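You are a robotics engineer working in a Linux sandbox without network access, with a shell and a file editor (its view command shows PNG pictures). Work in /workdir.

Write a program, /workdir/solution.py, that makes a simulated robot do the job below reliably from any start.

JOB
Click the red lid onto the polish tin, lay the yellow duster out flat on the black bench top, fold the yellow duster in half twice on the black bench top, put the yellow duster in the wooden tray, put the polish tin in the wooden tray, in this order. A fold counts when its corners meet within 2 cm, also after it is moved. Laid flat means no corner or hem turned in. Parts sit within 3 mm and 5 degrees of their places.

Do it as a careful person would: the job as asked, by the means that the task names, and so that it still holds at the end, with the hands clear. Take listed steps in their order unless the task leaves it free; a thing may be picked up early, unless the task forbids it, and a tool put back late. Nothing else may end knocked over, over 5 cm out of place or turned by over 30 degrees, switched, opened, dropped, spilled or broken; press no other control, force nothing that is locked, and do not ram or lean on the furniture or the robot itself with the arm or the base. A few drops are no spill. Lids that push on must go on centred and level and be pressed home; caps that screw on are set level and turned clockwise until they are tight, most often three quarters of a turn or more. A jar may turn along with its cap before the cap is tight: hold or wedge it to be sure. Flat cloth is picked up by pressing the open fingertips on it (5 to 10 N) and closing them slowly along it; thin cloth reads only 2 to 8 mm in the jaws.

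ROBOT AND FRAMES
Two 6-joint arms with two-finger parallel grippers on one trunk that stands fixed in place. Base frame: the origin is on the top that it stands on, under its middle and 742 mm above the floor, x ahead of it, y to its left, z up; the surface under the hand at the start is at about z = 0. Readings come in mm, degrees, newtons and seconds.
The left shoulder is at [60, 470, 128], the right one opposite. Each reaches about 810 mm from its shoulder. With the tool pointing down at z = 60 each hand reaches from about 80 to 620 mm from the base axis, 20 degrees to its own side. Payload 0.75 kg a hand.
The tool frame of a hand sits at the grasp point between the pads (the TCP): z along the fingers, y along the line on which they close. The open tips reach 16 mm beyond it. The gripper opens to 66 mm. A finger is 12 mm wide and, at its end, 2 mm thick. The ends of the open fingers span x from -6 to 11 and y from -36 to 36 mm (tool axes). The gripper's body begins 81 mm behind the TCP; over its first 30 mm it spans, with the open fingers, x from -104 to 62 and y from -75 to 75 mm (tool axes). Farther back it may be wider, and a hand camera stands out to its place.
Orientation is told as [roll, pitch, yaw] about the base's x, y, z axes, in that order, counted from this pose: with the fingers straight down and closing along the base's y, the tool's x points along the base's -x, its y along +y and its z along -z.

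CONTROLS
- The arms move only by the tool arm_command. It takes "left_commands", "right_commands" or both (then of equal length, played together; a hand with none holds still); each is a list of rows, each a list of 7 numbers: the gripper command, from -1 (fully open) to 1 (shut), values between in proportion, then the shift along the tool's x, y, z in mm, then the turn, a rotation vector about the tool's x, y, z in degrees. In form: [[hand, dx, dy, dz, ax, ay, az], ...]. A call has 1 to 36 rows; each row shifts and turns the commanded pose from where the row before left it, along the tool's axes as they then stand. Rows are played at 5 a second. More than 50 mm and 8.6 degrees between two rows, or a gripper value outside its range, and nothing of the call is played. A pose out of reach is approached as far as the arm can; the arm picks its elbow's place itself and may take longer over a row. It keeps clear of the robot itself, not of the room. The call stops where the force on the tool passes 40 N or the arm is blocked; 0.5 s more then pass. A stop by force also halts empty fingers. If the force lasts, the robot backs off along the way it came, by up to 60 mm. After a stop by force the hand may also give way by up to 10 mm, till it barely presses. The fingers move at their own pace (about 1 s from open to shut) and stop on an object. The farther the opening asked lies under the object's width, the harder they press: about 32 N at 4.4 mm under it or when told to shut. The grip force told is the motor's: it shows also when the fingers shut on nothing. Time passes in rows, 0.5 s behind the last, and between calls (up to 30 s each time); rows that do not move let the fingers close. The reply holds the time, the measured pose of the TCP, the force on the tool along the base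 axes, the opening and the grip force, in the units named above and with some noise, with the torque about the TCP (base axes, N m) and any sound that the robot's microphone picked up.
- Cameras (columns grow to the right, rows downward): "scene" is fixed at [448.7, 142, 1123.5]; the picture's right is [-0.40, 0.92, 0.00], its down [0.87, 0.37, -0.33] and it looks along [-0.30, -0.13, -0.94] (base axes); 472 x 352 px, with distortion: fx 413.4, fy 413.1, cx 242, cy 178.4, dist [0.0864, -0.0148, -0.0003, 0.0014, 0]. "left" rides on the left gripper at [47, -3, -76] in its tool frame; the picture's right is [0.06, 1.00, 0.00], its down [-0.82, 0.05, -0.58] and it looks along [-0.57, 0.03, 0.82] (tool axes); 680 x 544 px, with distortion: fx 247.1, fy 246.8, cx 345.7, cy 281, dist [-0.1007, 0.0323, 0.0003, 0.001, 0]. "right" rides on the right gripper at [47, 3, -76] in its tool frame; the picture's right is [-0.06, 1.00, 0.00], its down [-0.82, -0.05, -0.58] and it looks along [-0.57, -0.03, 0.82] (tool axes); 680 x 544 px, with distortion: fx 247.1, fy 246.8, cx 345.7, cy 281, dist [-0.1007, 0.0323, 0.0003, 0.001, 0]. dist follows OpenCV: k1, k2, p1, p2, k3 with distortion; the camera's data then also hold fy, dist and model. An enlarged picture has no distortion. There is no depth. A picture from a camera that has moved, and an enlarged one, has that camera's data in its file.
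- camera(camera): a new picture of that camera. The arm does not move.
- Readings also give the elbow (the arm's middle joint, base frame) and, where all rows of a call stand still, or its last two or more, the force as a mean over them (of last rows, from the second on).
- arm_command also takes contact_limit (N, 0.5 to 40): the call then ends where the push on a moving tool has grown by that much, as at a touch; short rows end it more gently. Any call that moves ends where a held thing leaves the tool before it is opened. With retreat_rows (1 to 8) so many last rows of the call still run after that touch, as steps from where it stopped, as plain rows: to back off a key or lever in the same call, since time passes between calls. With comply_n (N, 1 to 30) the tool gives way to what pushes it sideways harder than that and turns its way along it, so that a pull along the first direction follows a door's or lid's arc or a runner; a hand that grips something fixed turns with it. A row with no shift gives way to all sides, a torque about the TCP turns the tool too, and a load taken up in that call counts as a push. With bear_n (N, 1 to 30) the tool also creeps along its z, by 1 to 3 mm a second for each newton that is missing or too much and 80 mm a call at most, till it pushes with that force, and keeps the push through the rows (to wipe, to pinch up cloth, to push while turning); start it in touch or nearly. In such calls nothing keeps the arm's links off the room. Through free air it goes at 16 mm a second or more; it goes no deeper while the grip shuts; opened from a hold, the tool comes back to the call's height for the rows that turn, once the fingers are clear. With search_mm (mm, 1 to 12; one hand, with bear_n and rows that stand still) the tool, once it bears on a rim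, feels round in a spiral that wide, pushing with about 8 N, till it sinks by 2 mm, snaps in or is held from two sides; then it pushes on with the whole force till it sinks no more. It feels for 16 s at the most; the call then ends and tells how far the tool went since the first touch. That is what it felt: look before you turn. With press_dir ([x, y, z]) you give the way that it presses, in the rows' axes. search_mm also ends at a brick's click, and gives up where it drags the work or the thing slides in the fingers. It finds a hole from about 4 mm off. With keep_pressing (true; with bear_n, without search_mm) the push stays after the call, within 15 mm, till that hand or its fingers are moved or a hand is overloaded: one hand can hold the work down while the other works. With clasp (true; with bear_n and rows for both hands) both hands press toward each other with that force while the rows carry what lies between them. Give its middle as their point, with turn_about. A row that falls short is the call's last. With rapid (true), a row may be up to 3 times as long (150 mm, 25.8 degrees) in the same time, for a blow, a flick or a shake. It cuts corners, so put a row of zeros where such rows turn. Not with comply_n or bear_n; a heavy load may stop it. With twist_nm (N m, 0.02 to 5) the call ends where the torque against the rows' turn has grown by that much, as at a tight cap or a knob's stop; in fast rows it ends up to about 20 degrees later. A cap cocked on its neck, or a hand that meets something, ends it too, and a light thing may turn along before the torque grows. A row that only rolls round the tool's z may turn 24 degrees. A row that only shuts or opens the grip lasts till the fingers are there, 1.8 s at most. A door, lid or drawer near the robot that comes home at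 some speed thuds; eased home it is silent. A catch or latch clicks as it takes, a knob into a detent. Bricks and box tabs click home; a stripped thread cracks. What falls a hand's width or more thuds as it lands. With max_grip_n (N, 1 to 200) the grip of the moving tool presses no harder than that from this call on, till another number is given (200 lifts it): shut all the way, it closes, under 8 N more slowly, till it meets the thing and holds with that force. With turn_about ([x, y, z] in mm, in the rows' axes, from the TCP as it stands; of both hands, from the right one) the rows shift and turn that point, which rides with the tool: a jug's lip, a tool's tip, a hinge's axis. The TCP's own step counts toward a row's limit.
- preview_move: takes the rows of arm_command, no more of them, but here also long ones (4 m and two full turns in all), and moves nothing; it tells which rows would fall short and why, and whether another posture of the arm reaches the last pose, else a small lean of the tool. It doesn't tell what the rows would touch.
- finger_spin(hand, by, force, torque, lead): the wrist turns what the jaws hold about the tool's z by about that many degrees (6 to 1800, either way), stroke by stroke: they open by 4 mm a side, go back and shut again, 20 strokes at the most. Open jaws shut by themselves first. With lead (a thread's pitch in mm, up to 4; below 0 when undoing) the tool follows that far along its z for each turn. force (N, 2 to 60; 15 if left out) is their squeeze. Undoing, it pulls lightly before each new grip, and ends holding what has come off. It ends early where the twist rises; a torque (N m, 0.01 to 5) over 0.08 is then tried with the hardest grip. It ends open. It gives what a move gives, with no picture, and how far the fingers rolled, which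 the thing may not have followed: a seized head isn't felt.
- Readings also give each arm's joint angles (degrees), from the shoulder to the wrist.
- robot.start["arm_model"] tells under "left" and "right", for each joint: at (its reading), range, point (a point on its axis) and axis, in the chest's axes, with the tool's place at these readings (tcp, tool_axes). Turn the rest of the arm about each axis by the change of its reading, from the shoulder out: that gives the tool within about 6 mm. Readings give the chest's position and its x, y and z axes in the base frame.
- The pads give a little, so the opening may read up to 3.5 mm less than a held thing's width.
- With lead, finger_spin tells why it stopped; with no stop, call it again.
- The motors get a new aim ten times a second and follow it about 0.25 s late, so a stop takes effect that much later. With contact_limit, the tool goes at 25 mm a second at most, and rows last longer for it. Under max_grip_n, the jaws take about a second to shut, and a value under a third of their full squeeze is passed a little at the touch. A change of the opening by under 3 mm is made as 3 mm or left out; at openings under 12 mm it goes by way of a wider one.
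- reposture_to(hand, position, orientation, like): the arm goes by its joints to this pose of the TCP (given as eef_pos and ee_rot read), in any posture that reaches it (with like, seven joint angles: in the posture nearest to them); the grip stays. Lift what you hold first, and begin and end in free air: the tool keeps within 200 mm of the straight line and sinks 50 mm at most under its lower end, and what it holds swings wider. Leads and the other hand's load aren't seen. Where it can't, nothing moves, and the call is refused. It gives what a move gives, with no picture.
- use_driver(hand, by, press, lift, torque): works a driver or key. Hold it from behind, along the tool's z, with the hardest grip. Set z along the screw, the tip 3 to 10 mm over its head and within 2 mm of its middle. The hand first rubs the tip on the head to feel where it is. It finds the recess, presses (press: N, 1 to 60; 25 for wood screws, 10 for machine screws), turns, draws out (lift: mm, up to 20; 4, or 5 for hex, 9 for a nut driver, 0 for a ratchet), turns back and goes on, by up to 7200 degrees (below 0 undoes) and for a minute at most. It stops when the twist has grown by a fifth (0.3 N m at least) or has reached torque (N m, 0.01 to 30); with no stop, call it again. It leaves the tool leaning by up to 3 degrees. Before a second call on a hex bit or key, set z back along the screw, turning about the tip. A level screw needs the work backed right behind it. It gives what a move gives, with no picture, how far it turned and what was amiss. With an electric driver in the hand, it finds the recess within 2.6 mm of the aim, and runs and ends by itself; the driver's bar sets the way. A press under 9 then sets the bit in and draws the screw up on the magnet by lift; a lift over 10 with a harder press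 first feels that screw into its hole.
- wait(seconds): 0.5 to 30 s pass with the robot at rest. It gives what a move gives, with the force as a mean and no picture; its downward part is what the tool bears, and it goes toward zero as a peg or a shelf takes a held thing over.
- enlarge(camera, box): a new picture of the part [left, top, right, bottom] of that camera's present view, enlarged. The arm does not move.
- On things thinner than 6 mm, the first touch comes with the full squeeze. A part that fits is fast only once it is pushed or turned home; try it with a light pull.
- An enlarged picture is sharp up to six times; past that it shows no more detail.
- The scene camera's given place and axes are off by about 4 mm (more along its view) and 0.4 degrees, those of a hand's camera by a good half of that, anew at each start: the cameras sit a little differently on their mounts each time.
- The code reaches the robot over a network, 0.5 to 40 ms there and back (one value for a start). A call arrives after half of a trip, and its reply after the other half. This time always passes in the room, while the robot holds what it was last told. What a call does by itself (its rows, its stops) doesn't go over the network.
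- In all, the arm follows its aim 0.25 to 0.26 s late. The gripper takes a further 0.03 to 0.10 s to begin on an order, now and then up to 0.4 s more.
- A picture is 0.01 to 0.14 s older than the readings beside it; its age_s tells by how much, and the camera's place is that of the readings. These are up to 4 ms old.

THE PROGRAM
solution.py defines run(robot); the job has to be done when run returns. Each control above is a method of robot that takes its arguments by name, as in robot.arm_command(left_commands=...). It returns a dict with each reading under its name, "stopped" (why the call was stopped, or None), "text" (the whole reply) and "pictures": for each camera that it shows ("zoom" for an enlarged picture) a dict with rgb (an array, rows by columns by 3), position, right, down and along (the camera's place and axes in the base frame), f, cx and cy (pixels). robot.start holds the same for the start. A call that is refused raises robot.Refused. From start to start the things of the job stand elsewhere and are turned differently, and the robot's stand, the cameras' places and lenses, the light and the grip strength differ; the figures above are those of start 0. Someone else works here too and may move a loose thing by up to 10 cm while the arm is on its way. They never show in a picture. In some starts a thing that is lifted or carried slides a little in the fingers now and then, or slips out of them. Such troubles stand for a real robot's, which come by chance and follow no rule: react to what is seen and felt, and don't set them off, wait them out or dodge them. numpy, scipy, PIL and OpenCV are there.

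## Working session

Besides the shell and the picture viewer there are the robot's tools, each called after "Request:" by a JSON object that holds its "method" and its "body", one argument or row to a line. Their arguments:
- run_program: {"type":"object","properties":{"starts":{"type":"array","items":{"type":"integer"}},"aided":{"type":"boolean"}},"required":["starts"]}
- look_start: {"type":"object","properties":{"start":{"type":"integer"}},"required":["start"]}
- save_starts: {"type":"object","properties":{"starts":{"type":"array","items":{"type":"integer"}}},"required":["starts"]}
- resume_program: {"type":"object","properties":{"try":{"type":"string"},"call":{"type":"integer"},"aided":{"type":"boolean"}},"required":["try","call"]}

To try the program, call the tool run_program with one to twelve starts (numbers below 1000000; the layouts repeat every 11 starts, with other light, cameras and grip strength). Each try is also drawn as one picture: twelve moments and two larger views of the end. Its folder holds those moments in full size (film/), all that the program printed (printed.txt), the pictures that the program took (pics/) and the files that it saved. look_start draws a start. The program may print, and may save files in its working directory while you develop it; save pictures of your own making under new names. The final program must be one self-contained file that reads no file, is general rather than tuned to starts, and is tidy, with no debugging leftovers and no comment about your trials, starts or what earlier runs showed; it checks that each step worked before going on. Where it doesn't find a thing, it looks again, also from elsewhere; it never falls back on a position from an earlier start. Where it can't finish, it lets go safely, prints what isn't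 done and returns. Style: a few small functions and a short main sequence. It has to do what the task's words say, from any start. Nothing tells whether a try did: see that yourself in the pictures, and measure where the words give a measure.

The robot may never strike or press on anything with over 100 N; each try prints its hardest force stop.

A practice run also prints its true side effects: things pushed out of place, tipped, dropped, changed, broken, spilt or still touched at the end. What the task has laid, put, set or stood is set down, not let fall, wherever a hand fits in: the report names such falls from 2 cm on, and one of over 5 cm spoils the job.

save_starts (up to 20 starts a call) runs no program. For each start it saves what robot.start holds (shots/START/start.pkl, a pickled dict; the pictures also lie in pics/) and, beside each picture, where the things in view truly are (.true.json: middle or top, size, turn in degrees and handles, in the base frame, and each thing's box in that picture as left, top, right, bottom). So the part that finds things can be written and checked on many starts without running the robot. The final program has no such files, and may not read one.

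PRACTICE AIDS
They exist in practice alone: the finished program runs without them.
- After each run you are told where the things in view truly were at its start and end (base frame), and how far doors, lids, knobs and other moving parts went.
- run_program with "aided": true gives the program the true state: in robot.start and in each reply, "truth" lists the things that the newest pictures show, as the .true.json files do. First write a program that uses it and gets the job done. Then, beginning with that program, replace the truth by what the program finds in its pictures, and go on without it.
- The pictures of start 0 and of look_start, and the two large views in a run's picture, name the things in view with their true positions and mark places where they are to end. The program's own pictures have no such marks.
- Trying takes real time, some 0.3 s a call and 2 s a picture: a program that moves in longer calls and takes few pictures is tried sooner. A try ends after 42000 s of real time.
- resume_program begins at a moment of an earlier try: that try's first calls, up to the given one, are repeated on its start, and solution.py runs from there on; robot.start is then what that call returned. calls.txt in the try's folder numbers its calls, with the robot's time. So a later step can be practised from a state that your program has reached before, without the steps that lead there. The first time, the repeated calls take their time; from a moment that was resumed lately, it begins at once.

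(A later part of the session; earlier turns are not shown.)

View /workdir/v/a.png

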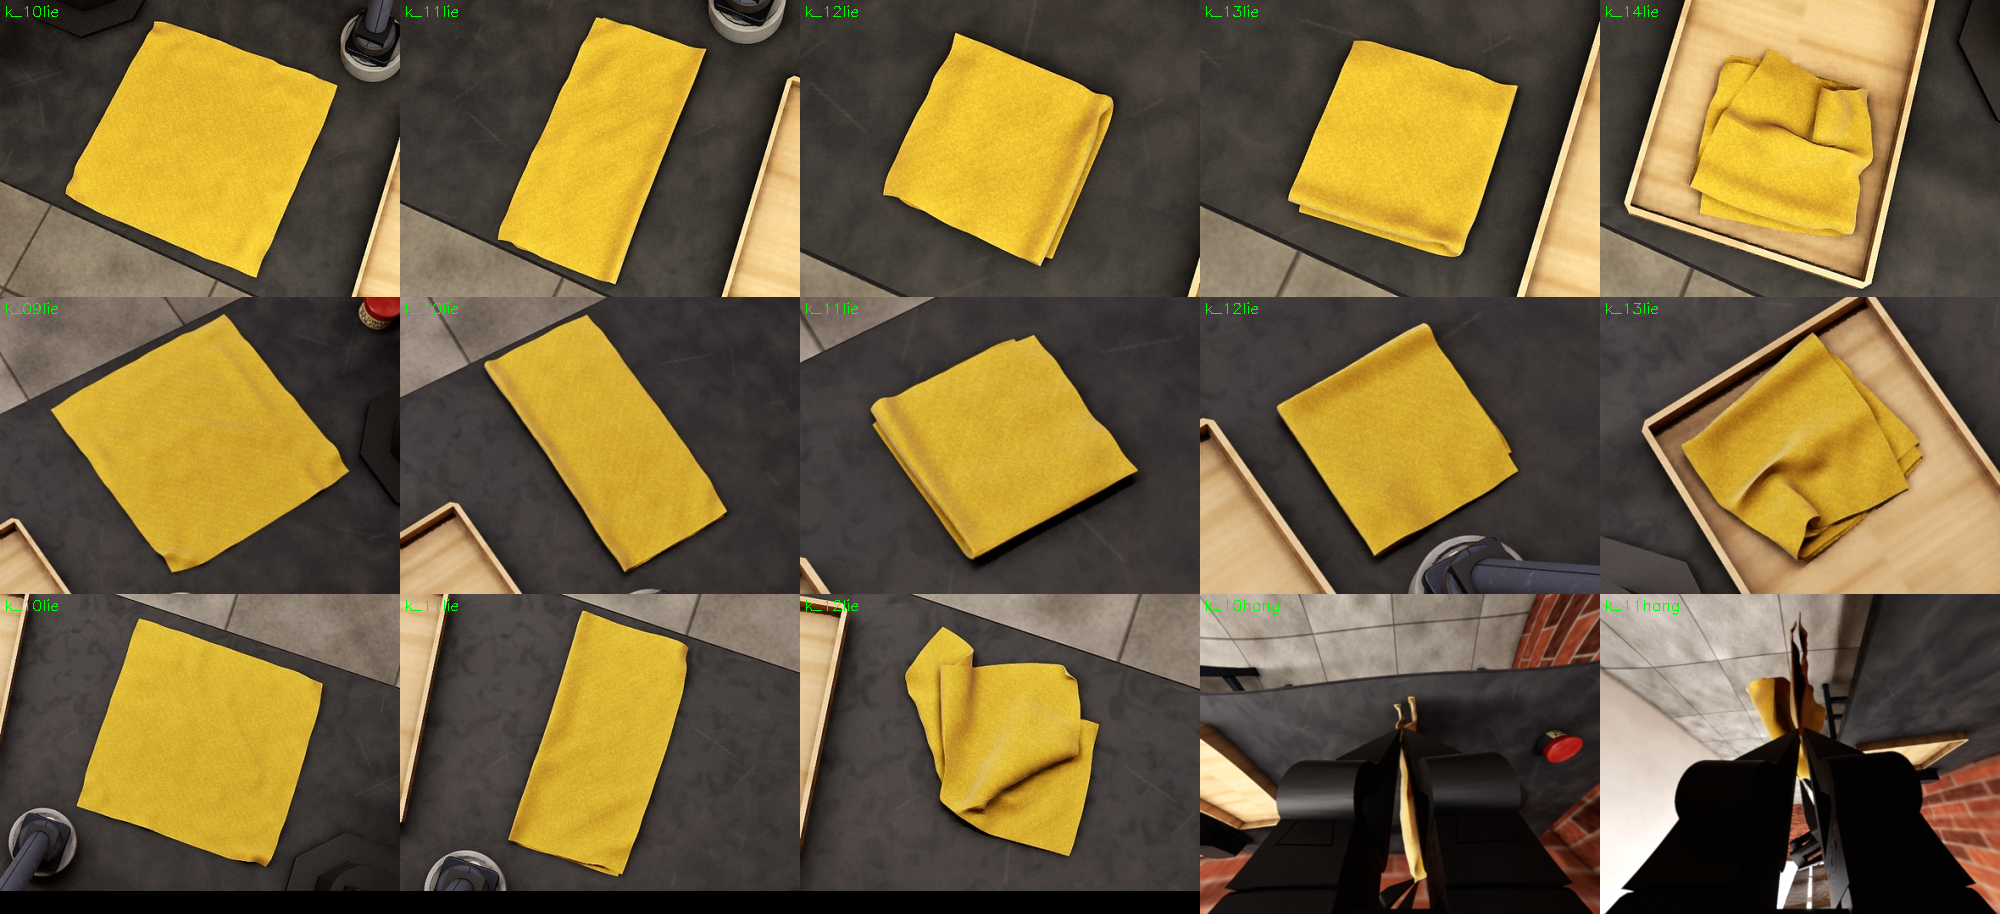

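```bash
cd /workdir && ls && ls src dev && wc -l src/*.py && cat build.sh
```

```text
__pycache__
build.sh
dev
old
pics
runs
shots
solution.py
src
start0
v
dev:
ba.py
caltest.py
camerr.py
devlib.py
e18.py
e19.py
fake.py
fit.py
fr.py
full.py
lib0.py
mont.py
o1.py
o10.py
o11.py
o12.py
o13.py
o14.py
o15.py
o16.py
o17.py
o2.py
o3.py
o4.py
o5.py
o6.py
o7.py
o8.py
o9.py
seq.py
t1.py

src:
a_geometry.py
b_calib.py
c_rig.py
d_setup.py
e_find.py
f_tin.py
g_shape.py
h_handle.py
i_flatten.py
j_fold.py
k_tray.py
l_main.py
  241 src/a_geometry.py
  124 src/b_calib.py
  140 src/c_rig.py
   63 src/d_setup.py
   96 src/e_find.py
  156 src/f_tin.py
  111 src/g_shape.py
  136 src/h_handle.py
  118 src/i_flatten.py
   65 src/j_fold.py
   93 src/k_tray.py
   39 src/l_main.py
 1382 total
#!/bin/bash
cd /workdir; cat src/[a-y]_*.py dev/devlib.py "$@" > solution.py; python3 -m py_compile solution.py
```

```bash
cd /workdir && cat src/a_geometry.py src/b_calib.py src/c_rig.py
```

```text
"""Close the polish tin, lay the duster out, fold it twice and put both in the tray.

Lengths are in mm, angles in degrees and places in the base frame, with the bench top at z = 0.
A pose is a pair (point, rotation matrix) of a hand's tool.
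"""
from collections import namedtuple
from itertools import permutations

import cv2
import numpy as np
from scipy.ndimage import gaussian_filter1d, maximum_filter1d
from scipy.optimize import least_squares
from scipy.spatial.transform import Rotation

HANDS = ("left", "right")
SHOULDER = {"left": np.array([60.0, 470, 128]), "right": np.array([60.0, -470, 128])}
UPPER_ARM, FOREARM, TOOL = np.array([60.0, 0, 300]), np.array([0.0, 0, 300]), 200.0
JOINT_LOW, JOINT_HIGH = (-165, -95, 36, -165, -95, -160), (165, 66, 168, 165, 118, 160)
X, Y, Z = np.eye(3)
FINGERS_DOWN = np.diag([-1.0, 1, -1])
FLANGE = np.array([[0.0, 0, 1], [0, 1, 0], [-1, 0, 0]])
TIP = 16.0  # the fingertips reach this far beyond the tool point
WIDEST = 66.0
BODY = np.array([(x, y, z) for x in (-104, -62, -20, 20, 62) for y in (-75, -38, 0, 38, 75) for z in (-81, -130)], float)


class Trouble(Exception):
    """A step cannot be finished."""


# ---------------------------------------------------------------- geometry

def vec(*values):
    return np.array(values, float)


def norm(v):
    return np.linalg.norm(v, axis=-1)


def unit(v):
    return v / norm(v)[..., None]


def at(point, z):
    """The point's place on the bench, at height z."""
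    return vec(point[0], point[1], z)


def turn(rotation_vector):
    return cv2.Rodrigues(np.radians(np.asarray(rotation_vector, float)))[0]


def turn_between(a, b):
    """Rotation vector from orientation a to b, in the axes of a."""
    return Rotation.from_matrix(a.T @ b).as_rotvec(degrees=True)


def bearing(v):
    return np.degrees(np.arctan2(v[1], v[0]))


def heading(angle):
    return turn(angle * Z) @ X


def wrap(angle):
    return (angle + 180) % 360 - 180


def aim(yaw, tilt=0.0, toward=None):
    """Fingers down with the camera looking along `yaw`, then leaned to point `toward` a bearing."""
    toward = yaw if toward is None else toward
    return turn(-tilt * heading(toward + 90)) @ turn(yaw * Z) @ FINGERS_DOWN


def outward(hand, point):
    return bearing(at(point, 0) - SHOULDER[hand])


def other(hand):
    return "left" if hand == "right" else "right"


def forward(hand, q):
    """Tool pose for the six joint angles."""
    waist = turn(q[0] * Z)
    fore = waist @ turn((q[1] + q[2]) * Y)
    wrist = SHOULDER[hand] + waist @ turn(q[1] * Y) @ UPPER_ARM + fore @ FOREARM
    rot = fore @ turn(-90 * Y) @ turn(q[3] * X) @ turn(q[4] * Y) @ turn(q[5] * X) @ FLANGE
    return wrist + TOOL * rot[:, 2], rot


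def inverse(hand, point, rot, roll=0.0):
    """Joint angles for a tool pose, in the wrist posture whose forearm roll is nearest to `roll`."""
    wrist = point - TOOL * rot[:, 2] - SHOULDER[hand]
    reach, upper, lower = norm(wrist[:2]), norm(UPPER_ARM), norm(FOREARM)
    spread = (upper ** 2 + wrist @ wrist - lower ** 2) / (2 * upper * norm(wrist))
    lean = np.arctan2(reach, wrist[2]) - np.arccos(np.clip(spread, -1, 1))
    fore = np.degrees(np.arctan2(reach - upper * np.sin(lean), wrist[2] - upper * np.cos(lean)))
    shoulder = np.degrees(lean - np.arctan2(UPPER_ARM[0], UPPER_ARM[2]))
    w = (turn(bearing(wrist) * Z) @ turn((fore - 90) * Y)).T @ rot @ FLANGE.T
    a, c = np.degrees(np.arctan2(w[1, 0], -w[2, 0])), np.degrees(np.arctan2(w[0, 1], w[0, 2]))
    b = np.degrees(np.arccos(np.clip(w[0, 0], -1, 1)))
    if abs(wrap(a - roll)) > 90:
        a, b, c = wrap(a + 180), -b, wrap(c + 180)
    return vec(bearing(wrist), shoulder, fore - shoulder, a, b, c)


def reachable(hand, point, rot):
    q = inverse(hand, point, rot)
    return bool(np.all(q > JOINT_LOW) and np.all(q < JOINT_HIGH))


def fingertips(pose):
    return pose[0] + TIP * pose[1][:, 2]


def tipped(tip, rot):
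    return tip - TIP * rot[:, 2], rot


def touching(spot, rot):
    """The pose in which the lowest part of the fingertips is at a spot."""
    lean = at(rot[:, 2], 0)
    return tipped(spot + 18 * lean + 12 * norm(lean) * Z, rot)


def backed(pose, way):
    return pose[0] - way * pose[1][:, 2], pose[1]


def raised(pose, way):
    return pose[0] + way * Z, pose[1]


def has_room(point, rot, fence=None):
    """Whether the gripper's body is clear of the leaning trunk, and in front of a plane (point, normal) if one is given."""
    body = point + BODY @ rot.T
    clear = norm(body[:, :2] + np.outer(0.24 * (body[:, 2] - 50), X[:2])).min() > 42
    return clear and (fence is None or ((body - fence[0]) @ fence[1]).min() > 5)


def reaching(hand, spot, yaw, towards=(), leans=range(0, 80, 4), fence=None, tilt=np.zeros(3)):
    """The pose that touches a spot, leaned toward one of the bearings no more than the arm needs; None if there is none."""
    for lean in leans:
        for toward in (towards or [outward(hand, spot)])[:None if lean else 1]:
            pose = touching(spot, turn(tilt) @ aim(yaw, lean, toward))
            if has_room(*pose, fence) and reachable(hand, *pose):
                return pose
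    return None


# ---------------------------------------------------------------- pictures

def lens(picture):
    matrix = np.array([[picture["f"], 0, picture["cx"]], [0, picture.get("fy", picture["f"]), picture["cy"]], [0, 0, 1]])
    return matrix, np.asarray(picture.get("dist", np.zeros(5)), float)


def camera_axes(picture):
    return np.column_stack([picture["right"], picture["down"], picture["along"]])


def placed(picture, position, axes):
    return {**picture, "position": position, "right": axes[:, 0], "down": axes[:, 1], "along": axes[:, 2]}


def project(picture, points):
    """Pixels of points; those beside or behind the camera fall far outside the picture."""
    local = (np.reshape(points, (-1, 3)) - picture["position"]) @ camera_axes(picture)
    matrix, (k1, k2, p1, p2, k3) = lens(picture)
    ahead = local[:, 2] > 0.4 * norm(local)
    x, y = (local[:, :2] / np.where(ahead, local[:, 2], 1)[:, None]).T
    r2 = x * x + y * y
    k = 1 + r2 * (k1 + r2 * (k2 + r2 * k3))
    bent = np.column_stack([x * k + 2 * p1 * x * y + p2 * (r2 + 2 * x * x), y * k + p1 * (r2 + 2 * y * y) + 2 * p2 * x * y])
    return np.where(ahead[:, None], bent * matrix.diagonal()[:2] + matrix[:2, 2], -1e4)


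def rays(picture, pixels):
    pixels = np.reshape(pixels, (-1, 1, 2)).astype(float)
    flat = cv2.undistortPointsIter(pixels, *lens(picture), None, None, (3, 40, 1e-6))[:, 0]
    return unit(np.column_stack([flat, np.ones(len(flat))]) @ camera_axes(picture).T)


def on_level(picture, pixels, z=0.0):
    """Where the pixels' rays meet the level plane at height z."""
    ways = rays(picture, pixels)
    return picture["position"] + ways * ((z - picture["position"][2]) / np.minimum(ways[:, 2:], -1e-3))


class Map:
    """A square grid on the bench, into which pictures are drawn as seen from straight above."""

    def __init__(self, middle, half, step):
        self.origin, self.step = np.asarray(middle[:2]) - half, step
        self.size = int(2 * half / step)
        self.places = self.place(np.stack(np.meshgrid(range(self.size), range(self.size)), -1))

    def place(self, cells, z=0.0):
        flat = self.origin + np.asarray(cells, float) * self.step
        return np.concatenate([flat, np.full_like(flat[..., :1], z)], -1)

    def cell(self, points):
        return (np.asarray(points)[..., :2] - self.origin) / self.step

    def draw(self, picture, *layers, z=0.0):
        pixels = project(picture, self.places + z * Z).reshape(self.size, self.size, 2).astype(np.float32)
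        return [cv2.remap(layer, pixels, None, cv2.INTER_LINEAR) for layer in layers]


def blur(image, sigma):
    return cv2.GaussianBlur(np.asarray(image, np.float32), (0, 0), sigma)


def disc(radius):
    return cv2.getStructuringElement(cv2.MORPH_ELLIPSE, (2 * int(radius) + 1,) * 2)


def patches(mask, least=1):
    """The connected parts of a mask with at least so many pixels, the largest first."""
    count, labels, stats, _ = cv2.connectedComponentsWithStats(mask.astype(np.uint8))
    return [labels == i for i in sorted(range(1, count), key=lambda i: -stats[i, 4]) if stats[i, 4] >= least]


def outline(mask):
    contours = cv2.findContours(mask.astype(np.uint8), cv2.RETR_EXTERNAL, cv2.CHAIN_APPROX_NONE)[0]
    return max(contours, key=len)[:, 0].astype(float)


def past_fingers(picture):
    """Mask of the pixels that the open fingers leave free; all of them for the scene camera."""
    height, width = picture["rgb"].shape[:2]
    if picture["camera"] == "scene":
        return np.ones((height, width), np.uint8)
    rim = [(-1.8, -1.6), (1.8, -1.6), (1.8, -0.12), (1.1, -0.1), (0.3, -0.31), (0.24, -0.08), (0.55, 0.82), (0.68, 1.3),
           (-0.68, 1.3), (-0.57, 0.82), (-0.24, -0.08), (-0.29, -0.31), (-1.15, -0.14), (-1.8, -0.15)]
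    matrix = lens(picture)[0]
    return cv2.fillPoly(np.zeros((height, width), np.uint8), [np.int32(rim * matrix.diagonal()[:2] + matrix[:2, 2])], 1)


# ---------------------------------------------------------------- calibration

class Calibration:
    """What lies between the readings and the truth: joint zeros, sag, arm bases and camera mounts."""

    ARM = vec(1.5, 1, 1.5, 4, 3, 2, 0.5, 0.5, 0.5, 10, 10, 10, 0.5, 0.5, 1.5, 1.5, 1.5, 0.2, 0.2, 0.2)
    SCENE = vec(4, 4, 6, 0.4, 0.4, 0.4)
    COUNT = 2 * len(ARM) + len(SCENE)

    def __init__(self, values=None):
        self.values = np.zeros(self.COUNT) if values is None else values
        left, right, scene = np.split(self.values * np.r_[self.ARM, self.ARM, self.SCENE], [len(self.ARM), 2 * len(self.ARM)])
        self.arm = {hand: np.split(errors, [6, 9, 12, 14]) for hand, errors in zip(HANDS, (left, right))}
        self.mount = {"scene": scene, **{hand: self.arm[hand][4] for hand in HANDS}}

    def joint_error(self, hand, q):
        zeros, sag = self.arm[hand][:2]
        upper, fore, tool = np.sin(np.radians([q[1] + 11, q[1] + q[2], q[1] + q[2] + q[4]]))
        return zeros + vec(0, sag[0] * (upper + fore), sag[1] * fore, 0, sag[2] * tool, 0)

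    def true_pose(self, hand, q):
        """Where the tool is when its joints read q."""
        point, rot = forward(hand, q + self.joint_error(hand, q))
        shift, lean = self.arm[hand][2], turn([*self.arm[hand][3], 0])
        return SHOULDER[hand] + shift + lean @ (point - SHOULDER[hand]), lean @ rot

    def joints_for(self, hand, point, rot, roll=0.0):
        """What the joints must read for the tool to be at this pose."""
        shift, lean = self.arm[hand][2], turn([*self.arm[hand][3], 0])
        q = inverse(hand, SHOULDER[hand] + lean.T @ (point - shift - SHOULDER[hand]), lean.T @ rot, roll)
        return q - self.joint_error(hand, q)

    def correct(self, picture):
        """The picture with its camera's true place and axes."""
        camera, (position, axes) = picture["camera"], picture["mount"]
        position, axes = position + self.mount[camera][:3], turn(self.mount[camera][3:]) @ axes
        if camera == "scene":
            return placed(picture, position, axes)
        point, rot = self.true_pose(camera, picture["joints"])
        return placed(picture, point + rot @ position, rot @ axes)


def bench_grain(picture, grid):
    """The bench top's faint scratches and smudges on the grid, and the mask of where they show."""
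    rgb = blur(picture["rgb"], 0.7)
    top = rgb.max(2)
    plain = (top - rgb.min(2) < 0.4 * top + 4) & (top > 12) & (top < 170)
    shade, seen = grid.draw(picture, np.log(rgb.mean(2) + 5), plain * np.float32(past_fingers(picture)))
    sharp = norm(grid.places - picture["position"]) ** 2 < 3.5 * picture["position"][2] * picture["f"]
    smooth = cv2.morphologyEx(shade, cv2.MORPH_GRADIENT, disc(2)) < 0.3
    parts = patches(cv2.erode(np.uint8((seen > 0.99) & sharp & smooth), disc(2)), 1500)
    mask = np.float32(sum(parts, np.zeros(shade.shape)))

    def mean(image, sigma):
        return blur(image * mask, sigma) / (blur(mask, sigma) + 1e-6)

    grain = (mean(shade, 0.9) - mean(shade, 5)) * mask
    return np.clip(grain / np.sqrt(mean(grain ** 2, 10) + 0.004 ** 2), -3, 3), mask


def match_grain(first, second, search, half=16):
    """Rows (x1, y1, x2, y2) of grid cells that show the same spot in two views."""
    (grain, mask), (target, target_mask) = first, second
    size = (2 * half + 1,) * 2
    shared = (cv2.blur(mask, size) > 0.85) & (cv2.blur(target_mask, size) > 0.5)
    energy = np.pad(cv2.boxFilter(target ** 2, -1, size, normalize=False), search + half) + 100
    grain, target, pairs = np.pad(grain, search + half), np.pad(target, search + half), []
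    for y, x in np.argwhere(shared[::16, ::16]) * 16 + search + half:
        patch = grain[y - half:y + half + 1, x - half:x + half + 1]
        window = target[y - half - search:y + half + search + 1, x - half - search:x + half + search + 1]
        score = cv2.matchTemplate(window, patch, cv2.TM_CCORR)
        score /= np.sqrt((patch ** 2).sum() * energy[y - search:y + search + 1, x - search:x + search + 1] + 1e-6)
        v, u = np.unravel_index(score.argmax(), score.shape)
        if score[v, u] > 0.4 and 0 < min(u, v) and max(u, v) < 2 * search:
            fine = [(a - c) / (2 * (a - 2 * b + c)) for a, b, c in (score[v, u - 1:u + 2], score[v - 1:v + 2, u])]
            pairs.append(vec(x, y, x + u - search + fine[0], y + v - search + fine[1]) - search - half)
    if len(pairs) >= 6:
        pairs = np.array(pairs)
        warp, good = cv2.estimateAffine2D(pairs[:, :2].copy(), pairs[:, 2:].copy(), ransacReprojThreshold=2.5)
        if warp is not None and good.sum() >= 6 and np.abs(warp[:, :2] - np.eye(2)).max() < 0.3:
            return pairs[good[:, 0] > 0]
    return np.zeros((0, 4))


def shared_spots(pictures, grid, search):
    """For each spot of the bench that two pictures share: both their numbers and rays (camera axes)."""
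    grains = [bench_grain(picture, grid) for picture in pictures]
    numbers, ways = [np.zeros((0, 2), int)], [np.zeros((0, 2, 3))]
    for i, j in zip(*np.triu_indices(len(pictures), 1)):
        pairs = match_grain(grains[i], grains[j], search)
        pairs = pairs[::1 + len(pairs) // 40]
        numbers.append(np.tile((i, j), (len(pairs), 1)))
        ways.append(np.stack([(grid.place(cells) - pictures[k]["position"]) @ camera_axes(pictures[k])
                              for k, cells in ((i, pairs[:, :2]), (j, pairs[:, 2:]))], 1))
    return np.concatenate(numbers), np.concatenate(ways)


def fit_calibration(pictures, middle):
    """The calibration under which all pictures agree on the bench, and how many spots each camera shares."""
    calibration, grid = Calibration(), Map(middle, 330, 1.5)
    heights = vec(*(picture["position"][2] for picture in pictures))
    postures = [(picture["camera"], picture["joints"]) for picture in pictures if picture["camera"] in HANDS]
    read = np.array([forward(*posture)[0] for posture in postures])

    def gaps(trial):
        views = [trial.correct(picture) for picture in pictures]
        origin = np.array([view["position"] for view in views])[numbers]
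        way = np.einsum("nkij,nkj->nki", np.array([camera_axes(view) for view in views])[numbers], ways)
        spot = origin[..., :2] - way[..., :2] * origin[..., 2:] / way[..., 2:]
        return (spot[:, 0] - spot[:, 1]) * (heights[numbers] / origin[..., 2]).mean(1, keepdims=True)

    def misfit(values, scale):
        trial = Calibration(values)
        gap = gaps(trial)
        drift = np.array([trial.true_pose(*posture)[0] for posture in postures]) - read
        return np.r_[(0.5 * gap / np.sqrt(1 + norm(gap)[:, None] / scale)).ravel(), drift.ravel() / 10, values]

    for search in (44, 24, 8):
        numbers, ways = shared_spots([calibration.correct(picture) for picture in pictures], grid, search)
        calibration = Calibration(least_squares(misfit, calibration.values, args=(search / 16,), max_nfev=12).x)
    agreeing = [pictures[k]["camera"] for k in numbers[norm(gaps(calibration)) < 2].ravel()]
    return calibration, {camera: agreeing.count(camera) for camera in (*HANDS, "scene")}


# ---------------------------------------------------------------- the robot

def row(a, b, opening):
    """The row of an arm command that leads from pose a to pose b."""
    return [round(float(v), 4) for v in (1 - 2 * opening / WIDEST, *a[1].T @ (b[0] - a[0]), *turn_between(a[1], b[1]))]


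class Rig:
    """The two arms and three cameras, moved and read in true coordinates."""

    PLAY = vec(0.33, 0.46, 0.42, 0.15, 0.12, 0.25)  # how far friction keeps each joint behind its command

    def __init__(self, robot):
        self.robot, self.reading, self.calibration = robot, dict(robot.start), Calibration()
        self.command, self.heard = {hand: self.joints(hand) for hand in HANDS}, ""
        self.opening = {hand: WIDEST if self.width(hand) > 60 else 0.0 for hand in HANDS}
        self.scene = self.tagged("scene", robot.start["pictures"].get("scene") or robot.camera(camera="scene")["pictures"]["scene"])

    def read_pose(self, hand):
        rot = Rotation.from_euler("xyz", self.reading[hand + "_ee_rot"], degrees=True).as_matrix() @ FINGERS_DOWN
        return vec(*self.reading[hand + "_eef_pos"]), rot

    def joints(self, hand):
        roll = self.reading[hand + "_joint angles"][4] * (-1 if hand == "left" else 1)
        return inverse(hand, *self.read_pose(hand), roll)

    def pose(self, hand):
        return self.calibration.true_pose(hand, self.joints(hand))

    def width(self, hand):
        return self.reading[hand + "_gripper_width"]

    def tagged(self, camera, picture):
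        point, rot = (np.zeros(3), np.eye(3)) if camera == "scene" else self.read_pose(camera)
        mount = rot.T @ (picture["position"] - point), rot.T @ camera_axes(picture)
        joints = None if camera == "scene" else self.joints(camera)
        return self.calibration.correct({**picture, "camera": camera, "mount": mount, "joints": joints})

    def look(self, camera):
        reply = self.robot.camera(camera=camera)
        self.reading.update(reply)
        picture = self.tagged(camera, reply["pictures"][camera])
        if camera == "scene":
            self.scene = picture
        return picture

    def look_at(self, middle, half):
        """The scene camera's enlarged picture of a square of the bench."""
        scene = self.calibration.correct(self.scene)
        pixels = project(scene, [middle + half * heading(angle) for angle in range(0, 360, 45)])
        size = vec(*scene["rgb"].shape[1::-1])
        low = np.clip(pixels.min(0), 0, size - 24)
        box = [int(v) for v in (*low, *np.clip(pixels.max(0), low + 24, size))]
        return self.tagged("scene", self.robot.enlarge(camera="scene", box=box)["pictures"]["zoom"])

    def play(self, tracks, rest=0, **options):
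        """Send each hand along its track of (joint angles, opening), one entry a row. True if nothing stopped it."""
        rows, ends = {}, {}
        for hand, track in tracks.items():
            before, rows[hand] = self.joints(hand), []
            lag, pose = self.command[hand] - before, forward(hand, self.command[hand])
            for q, opening in track:
                lag, before = np.clip(lag + 5 * wrap(q - before), -self.PLAY, self.PLAY), q
                last, pose = pose, forward(hand, q + lag)
                rows[hand].append(row(last, pose, opening))
            rows[hand] += [row(pose, pose, track[-1][1])] * rest
            ends[hand], self.opening[hand] = before + lag, track[-1][1]
        finished = self.send(rows, **options)
        for hand in tracks:
            lag = np.clip(wrap(ends[hand] - self.joints(hand)), -self.PLAY, self.PLAY)
            self.command[hand] = self.joints(hand) + lag * finished
        return finished

    def send(self, rows, **options):
        steps = np.concatenate(list(rows.values()))
        if norm(steps[:, 1:4]).max() > 49.5 or norm(steps[:, 4:]).max() > 8.5:
            options["rapid"] = True
        for first in range(0, len(next(iter(rows.values()))), 36):
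            self.reading.update(self.robot.arm_command(**{hand + "_commands": r[first:first + 36] for hand, r in rows.items()}, **options))
            self.heard += " ".join(line for line in self.reading["text"].splitlines() if line.startswith("heard"))
            if self.reading["stopped"]:
                return False
        return True

    def move(self, paths, pace=45.0, ease=False, rest=0, **options):
        """Move hands together in straight lines through their poses, at `pace` mm a row. A third entry sets the opening."""
        now = {hand: (*self.pose(hand), self.opening[hand]) for hand in paths}
        tracks = {hand: [(self.joints(hand), None)] for hand in paths}
        for goals in zip(*paths.values()):
            goals = {hand: (*goal, now[hand][2])[:3] for hand, goal in zip(paths, goals)}
            twist = {hand: turn_between(now[hand][1], goals[hand][1]) for hand in paths}
            length = max(max(norm(goals[hand][0] - now[hand][0]) / pace, norm(twist[hand]) / max(pace / 4, 6)) for hand in paths)
            shares = np.linspace(0, 1, int(np.ceil(length * (1.3 if ease else 1) + 1e-6)) + 1)[1:]
            for share in shares - np.sin(2 * np.pi * shares) / 10 if ease else shares:
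                for hand, (point, rot, _) in now.items():
                    pose = point + share * (goals[hand][0] - point), rot @ turn(share * twist[hand])
                    tracks[hand].append((self.calibration.joints_for(hand, *pose, tracks[hand][-1][0][3]), goals[hand][2]))
            now = goals
        return self.play({hand: track[1:] for hand, track in tracks.items()}, rest, **options)

    def swing(self, goals, pace=70.0, rest=0):
        """Move hands together to their poses by turning each joint evenly, for long ways through free air."""
        starts = {hand: self.joints(hand) for hand in goals}
        ends = {hand: self.calibration.joints_for(hand, *goal[:2]) for hand, goal in goals.items()}
        length = 1.0
        for hand in goals:
            poses = [forward(hand, q) for q in np.linspace(starts[hand], ends[hand], 9)]
            for (a, rot_a), (b, rot_b) in zip(poses, poses[1:]):
                length = max(length, 8 * norm(b - a) / pace, 32 * norm(turn_between(rot_a, rot_b)) / pace)
        shares = np.linspace(0, 1, int(np.ceil(length)) + 2)[1:]
        shares -= np.sin(2 * np.pi * shares) / 16
        return self.play({hand: [(starts[hand] + share * (ends[hand] - starts[hand]), (*goal, self.opening[hand])[2]) for share in shares]
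                          for hand, goal in goals.items()}, rest)

    def settle(self, goals, within=2.0, tries=3):
        """Correct the hands' poses till they are within so many mm of their goals. True if they are."""
        for left in range(tries, -1, -1):
            off = {hand: [goal] for hand, goal in goals.items() if norm(self.pose(hand)[0] - goal[0]) > within}
            if not off or not left:
                return not off
            self.move(off)

    def nudge(self, paths, **options):
        """Move hands by the steps between their poses, one a row: for hands that press on something and lag their command."""
        rows = {}
        for hand, path in paths.items():
            read = [forward(hand, self.calibration.joints_for(hand, *pose, self.joints(hand)[3])) for pose in path]
            rows[hand] = [row(a, b, self.opening[hand]) for a, b in zip(read, read[1:])]
        self.send(rows, **options)
        self.command.update({hand: self.joints(hand) for hand in paths})

    def grip(self, hands, opening, rows=1, **options):
        """Set the fingers' opening and stand still for so many rows."""
        self.opening.update({hand: opening for hand in hands})
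        self.send({hand: [[1 - 2 * opening / WIDEST] + [0] * 6] * rows for hand in hands}, **options)

    def lift(self, hands, way=24):
        """Take hands that have been pressing straight up."""
        self.nudge({hand: [raised(self.pose(hand), z) for z in np.linspace(0, way, 4)] for hand in hands})
```

```bash
cd /workdir && cat src/d_setup.py src/e_find.py src/f_tin.py
```

```text
# ---------------------------------------------------------------- getting ready

def side(hand):
    return 1 if hand == "left" else -1


def parked(hand):
    return vec(280, 490 * side(hand), 220), aim(0), WIDEST


def rise(rig, height=130.0):
    """Bring hands that are low straight up."""
    low = {hand: [(at(point, height), rot)] for hand in HANDS for point, rot in [rig.pose(hand)] if point[2] < height - 30}
    for hand, [(point, rot)] in low.items():
        if not reachable(hand, point, rot):
            low[hand] = [(point - 50 * heading(outward(hand, point)), rot)]
    if low:
        rig.move(low)


def park(rig, rest=0):
    rise(rig)
    away = {hand: parked(hand) for hand in HANDS if norm(rig.pose(hand)[0] - parked(hand)[0]) > 20 or rig.opening[hand] < WIDEST}
    if away:
        rig.swing(away, rest=rest)


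def tour(rig):
    """Pictures of the free part of the bench, from many postures and with all cameras."""
    s = side(rig.near)
    stops = {rig.near: [(300, 320, 230, 0, 0, 0), (260, 220, 150, -70, 0, 0), (290, 80, 150, -60, 0, 0), (260, 60, 280, 0, 25, 0),
                        (210, 130, 160, 0, 45, 0), (230, 170, 170, 30, 35, 70), (240, 200, 150, 70, 0, 0), (280, 260, 200, 20, -20, 20)],
             rig.far: [(270, -60, 250, 0, 10, 0), (260, 0, 150, -60, 0, 0), (250, 20, 170, -20, 35, -50), (250, 130, 150, 0, 40, 0),
                       (250, 60, 280, 20, 35, 0), (250, 20, 150, 60, 10, 0), (290, -20, 190, 30, 30, 50)]}
    pictures = [rig.look_at(vec(x, y * s, 0), 130) for x, y in ((250, 30), (250, 250), (120, 150))]
    for hand in stops:
        for x, y, z, yaw, tilt, toward in stops[hand]:
            point = vec(x, y * s, z)
            rig.swing({hand: (point, aim(outward(hand, point) - s * yaw, tilt, outward(hand, point) - s * toward))}, rest=2)
            pictures.append(rig.look(hand))
        rig.swing({hand: parked(hand)})
    return pictures


def calibrate(rig):
    pictures = []
    for _ in range(2):
        pictures += tour(rig)
        rig.calibration, shared = fit_calibration(pictures, vec(220, 130 * side(rig.near)))
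        if min(shared.values()) > 100:
            return
    raise Trouble("the cameras do not agree on where the bench is")


def get_ready(rig):
    """The duster is worked on beside the tray: the hand on that side is the near one, the hand on the tray's side the far one."""
    park(rig, rest=2)
    tray, _ = search(rig, find_tray, "tray")
    rig.near, rig.far = HANDS if tray[1] < 0 else HANDS[::-1]
    park(rig)
    calibrate(rig)


# ---------------------------------------------------------------- finding things

def coloured(picture, hues, saturations, darkest):
    """Mask of a colour, ending where the colour has faded by half."""
    hue, saturation, value = cv2.split(cv2.cvtColor(blur(picture["rgb"], 0.8) / 255, cv2.COLOR_RGB2HSV))
    mask = (hues[0] < wrap(hue)) & (wrap(hue) < hues[1]) & (saturations[0] < saturation) & (saturation <= saturations[1]) & (value > darkest)
    strength = saturation * value * mask
    inner = cv2.erode(np.uint8(mask), disc(2)) > 0
    return inner | (strength > 0.5 * cv2.dilate(strength, disc(2)))


RED, WAX, YELLOW, WOOD = ((-18, 10), (0.3, 1), 0.1), ((20, 56), (0.33, 1), 0.16), ((26, 60), (0.56, 1), 0.16), ((22, 52), (0.2, 0.62), 0.42)
Round = namedtuple("Round", "name colour radius low top")  # the coloured part, a disc from height `low` to `top`
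LID, TIN = Round("red lid", RED, 28.3, 1, 12.5), Round("polish tin", WAX, 23.3, 34, 35)
CLOSED_TIN = Round("closed tin", RED, 28.3, 27, 38.5)
LOOSE_LID = Round("lid on the tin", RED, 28.3, 33, 44)
HELD_LID_RADIUS = 27.9
TRAY = vec(320, 240)


def fit_round(picture, pixels, thing):
    """Middle and radius of the upright disc with this outline, and the share of the outline that fits it."""
    upper, lower = (on_level(picture, pixels, z)[:, :2] for z in (thing.top, thing.low))
    grain = norm(at(upper.mean(0), thing.top) - picture["position"]) / picture["f"]

    def misfit(circle):
        share = np.clip(((circle[:2] - upper) * (lower - upper)).sum(1) / (norm(lower - upper) ** 2 + 1e-9), 0, 1)
        return norm(upper + share[:, None] * (lower - upper) - circle[:2]) - circle[2] + grain / 2

    fit = least_squares(misfit, [*upper.mean(0), thing.radius], loss="cauchy", f_scale=grain)
    return at(fit.x, thing.top), fit.x[2], np.mean(np.abs(fit.fun) < 0.5 + grain)


def find_round(picture, thing, slack=0.18, least=0.7):
    """The middle of the thing's top and its radius, if the picture shows it whole."""
    found = []
    for patch in patches(cv2.morphologyEx(np.uint8(coloured(picture, *thing.colour)), cv2.MORPH_OPEN, disc(1)), 50):
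        pixels = outline(patch)
        spread = np.ptp(on_level(picture, pixels, thing.top), axis=0)[:2] / (2 * thing.radius)
        if 0.6 < spread.min() and spread.max() < 1.6:
            middle, radius, share = fit_round(picture, pixels, thing)
            around = project(picture, [middle + 2 * thing.radius * heading(angle) for angle in range(0, 360, 15)])
            bright = cv2.remap(picture["rgb"].max(2), np.float32(around)[None], None, cv2.INTER_NEAREST)
            distinct = thing.colour is RED or np.median(bright) < 140
            if abs(radius / thing.radius - 1) < slack and share > least and distinct and -230 < middle[0] < 560:
                found.append((share, middle, radius))
    return max(found, key=lambda entry: entry[0])[1:] if found else None


def find_tray(picture):
    """The middle of the tray and the bearing of its length."""
    grid = Map((200, 0), 600, 4)
    light = coloured(picture, *WOOD) + 0.7 * coloured(picture, *YELLOW)
    wood, dark = grid.draw(picture, np.float32(light.clip(0, 1)), np.float32(picture["rgb"].max(2) < 110), z=20)
    offsets = np.abs(np.stack([Map((0, 0), 242, 4).places @ turn(angle * Z) for angle in range(0, 180, 2)])[..., :2]) - TRAY / 2
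    best = 0.55, None
    for angle, beyond in zip(range(0, 180, 2), offsets.max(-1)):
        inside, around = np.float32(beyond < 0), np.float32((beyond > 6) & (beyond < 30))
        score = cv2.filter2D(wood, -1, inside / inside.sum()) * np.sqrt(np.abs(cv2.filter2D(dark, -1, around / around.sum())))
        if score.max() > best[0]:
            best = score.max(), (grid.place(np.unravel_index(score.argmax(), score.shape)[::-1]) + vec(2, 2, 0), angle)
    return best[1]


def find_duster(picture, z=3.0):
    """The outline of the duster, as points on the level z."""
    for patch in patches(cv2.morphologyEx(np.uint8(coloured(picture, *YELLOW)), cv2.MORPH_OPEN, disc(1)), 100)[:3]:
        points = on_level(picture, outline(patch), z)
        if 3500 < area(points) < 130000 and -260 < points[:, 0].mean() < 580:
            return points
    return None


def area(points):
    return cv2.contourArea(np.float32(points[:, :2]))


def depth(points, spot):
    """How far a spot lies inside an outline."""
    return cv2.pointPolygonTest(np.float32(points[:, :2]), (float(spot[0]), float(spot[1])), True)


def search(rig, finder, what):
    """What the finder makes of the first picture that shows it: from the scene camera, then from the hands, moved about."""
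    for x, y, yaw in ((None,) * 3, (250, 170, 0), (130, 560, 0), (330, 330, 90), (120, 200, -90)):
        if x is not None:
            rise(rig)
            points = {hand: vec(x, y * side(hand), 260) for hand in HANDS}
            rig.swing({hand: (point, aim(outward(hand, point) + yaw * side(hand))) for hand, point in points.items()}, rest=3)
        for camera in ("scene", *HANDS):
            found = finder(rig.look(camera))
            if found is not None:
                return found
    raise Trouble(f"the {what} is nowhere to be seen")


# ---------------------------------------------------------------- the tin

def facing(hand, point):
    return aim(outward(hand, point))


def sight(rig, hand, thing, place=None):
    """Hover over a round thing till the hand's camera has it right below. The middle of its top."""
    for _ in range(6):
        if place is None:
            park(rig)
            place = search(rig, lambda picture: find_round(picture, thing), thing.name)[0]
        hover = at(place, thing.top + 60), facing(hand, place), WIDEST
        if norm(rig.pose(hand)[0] - hover[0]) > 90 or norm((rig.pose(hand)[0] - place)[:2]) > 20:
            rise(rig)
            rig.swing({hand: (at(place, 130), *hover[1:])})
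        rig.move({hand: [hover]}, pace=25, ease=True, rest=2)
        found = find_round(rig.look(hand), thing, 0.1, 0.6)
        if found and norm(found[0] - place) < 15:
            return found[0]
        place = found and found[0]
    raise Trouble(f"the {thing.name} cannot be made out from above")


def holds_round(rig, hand):
    return 50 < rig.width(hand) < 61


def take(rig, hand, thing, height, place=None):
    """Close the fingers round a thing, their tips at this height. The middle of its top."""
    for _ in range(4):
        place = sight(rig, hand, thing, place)
        above, down = [tipped(at(place, z), facing(hand, place)) for z in (thing.top + 8, height)]
        rig.move({hand: [above]}, pace=20, ease=True)
        rig.settle({hand: above}, 1.5, 5)
        rig.move({hand: [down]}, pace=8)
        if rig.settle({hand: down}, 2.5, 2):
            rig.grip([hand], 0)
            if holds_round(rig, hand):
                return place
            rig.grip([hand], WIDEST)
    raise Trouble(f"the {thing.name} cannot be grasped")


def carry(rig, hand, goal):
    """Lift what the hand holds to the height of a pose, and take it over there. True if it is still held."""
    point, rot = rig.pose(hand)
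    rig.move({hand: [(at(point, goal[0][2]), rot)]}, pace=15)
    if holds_round(rig, hand):
        rig.move({hand: [goal]}, pace=30, rest=2)
    return holds_round(rig, hand)


def set_down(rig, hand, spot, height):
    """Carry what the hand holds with the fingertips at `height`, lower them to a spot and let go."""
    if carry(rig, hand, tipped(at(spot, height), aim(0))):
        rig.move({hand: [tipped(spot, aim(0))]}, pace=8, ease=True)
        rig.grip([hand], WIDEST)


def lid_in_hand(rig, hand, picture, held):
    """The middle of the held lid's top in the tool's axes, starting from a guess."""
    point, rot = rig.pose(hand)
    top = (point + rot @ held)[2]
    found = find_round(picture, LID._replace(low=top - 11.5, top=top), least=0.5)
    if found is None:
        return held
    return rot.T @ (picture["position"] + (found[0] - picture["position"]) * HELD_LID_RADIUS / found[1] - point)


def seat_lid(rig, hand, tin, held):
    """Lower the held lid onto the tin. True if it went over the neck rather than landing on the rim."""
    rot = facing(hand, tin)
    high, over, entering, down = [(at(tin, top) - rot @ held, rot) for top in (64, 53, 46.5, 41.5)]
    rig.move({hand: [high, over]}, pace=18)
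    rig.settle({hand: over}, 0.9, 8)
    rig.move({hand: [entering]}, pace=3)
    rig.move({hand: [down]}, pace=3)
    return holds_round(rig, hand) and rig.pose(hand)[0][2] < down[0][2] + 2.1


def lay_lid_aside(rig, hand, tin):
    """Put the held lid on the bench beside the tin."""
    set_down(rig, hand, at(tin + 110 * unit(at(vec(260, 300 * side(hand), 0) - tin, 0)), 2), 55)


def put_lid_on(rig, hand, miss):
    """Take the lid and set it on the tin; where that fails, try again so far off the middle. True if it sits there."""
    tin = sight(rig, hand, TIN)
    lid = take(rig, hand, LID, 3.0)
    point, rot = rig.pose(hand)
    held = rot.T @ (lid - point) * vec(1, 0, 1)
    offsets = [0 * miss, miss, -miss]
    for _ in range(6):
        if not offsets or not carry(rig, hand, tipped(at(tin + 56 * heading(outward(hand, tin)), 62), facing(hand, tin))):
            break
        picture = rig.look(hand)
        found = find_round(picture, TIN)
        expected, tin = tin, (found or search(rig, lambda view: find_round(view, TIN), TIN.name))[0]
        if found and norm(tin - expected) < 8 and seat_lid(rig, hand, tin + offsets.pop(0), lid_in_hand(rig, hand, picture, held)):
            rig.grip([hand], WIDEST)
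            return True
    if holds_round(rig, hand):
        lay_lid_aside(rig, hand, tin)
    return False


def clicked(rig):
    return "snap" in rig.heard or "click" in rig.heard


def press_lid(rig, hand):
    """Press on the middle of the lid with the shut fingers, unless it sits askew. True if it clicked."""
    lid = sight(rig, hand, CLOSED_TIN, at(rig.pose(hand)[0], CLOSED_TIN.top))
    over = *tipped(lid + 6 * Z, facing(hand, lid)), 0.0
    rig.move({hand: [(*raised(over, 15), 0.0)]}, pace=10, rest=2)
    rig.settle({hand: over}, 2)
    for force in (5, 14, 22, 30):
        rig.grip([hand], 0, 5, bear_n=force)
        if clicked(rig) or fingertips(rig.pose(hand))[2] > lid[2] + 5.5:
            break
    rig.lift([hand], 60)
    return clicked(rig)


def close_tin(rig):
    hand, rig.heard = rig.near, ""
    for attempt in range(6):
        if put_lid_on(rig, hand, 1.6 * heading(67 * attempt)):
            if press_lid(rig, hand) or press_lid(rig, hand):
                return
            lay_lid_aside(rig, hand, take(rig, hand, LOOSE_LID, 35.0, at(rig.pose(hand)[0], LOOSE_LID.top)))
    raise Trouble("the lid has not clicked")


def find_tin(rig):
    park(rig)
    return search(rig, lambda picture: find_round(picture, CLOSED_TIN), CLOSED_TIN.name)[0]


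def move_tin(rig, hand, place, goal, lift):
    """Stand the closed tin at a goal, lifting it by so much on the way."""
    take(rig, hand, CLOSED_TIN, 16.0, place)
    set_down(rig, hand, goal + 15 * Z, 16 + lift)


def clear_bench(rig):
    """Stand the tin out of the duster's way."""
    for _ in range(5):
        tin = find_tin(rig)
        if tin[1] * side(rig.near) > 490:
            return
        move_tin(rig, rig.near, tin, vec(280, 540 * side(rig.near), 0), 12)
    raise Trouble("the tin is still in the duster's way")
```

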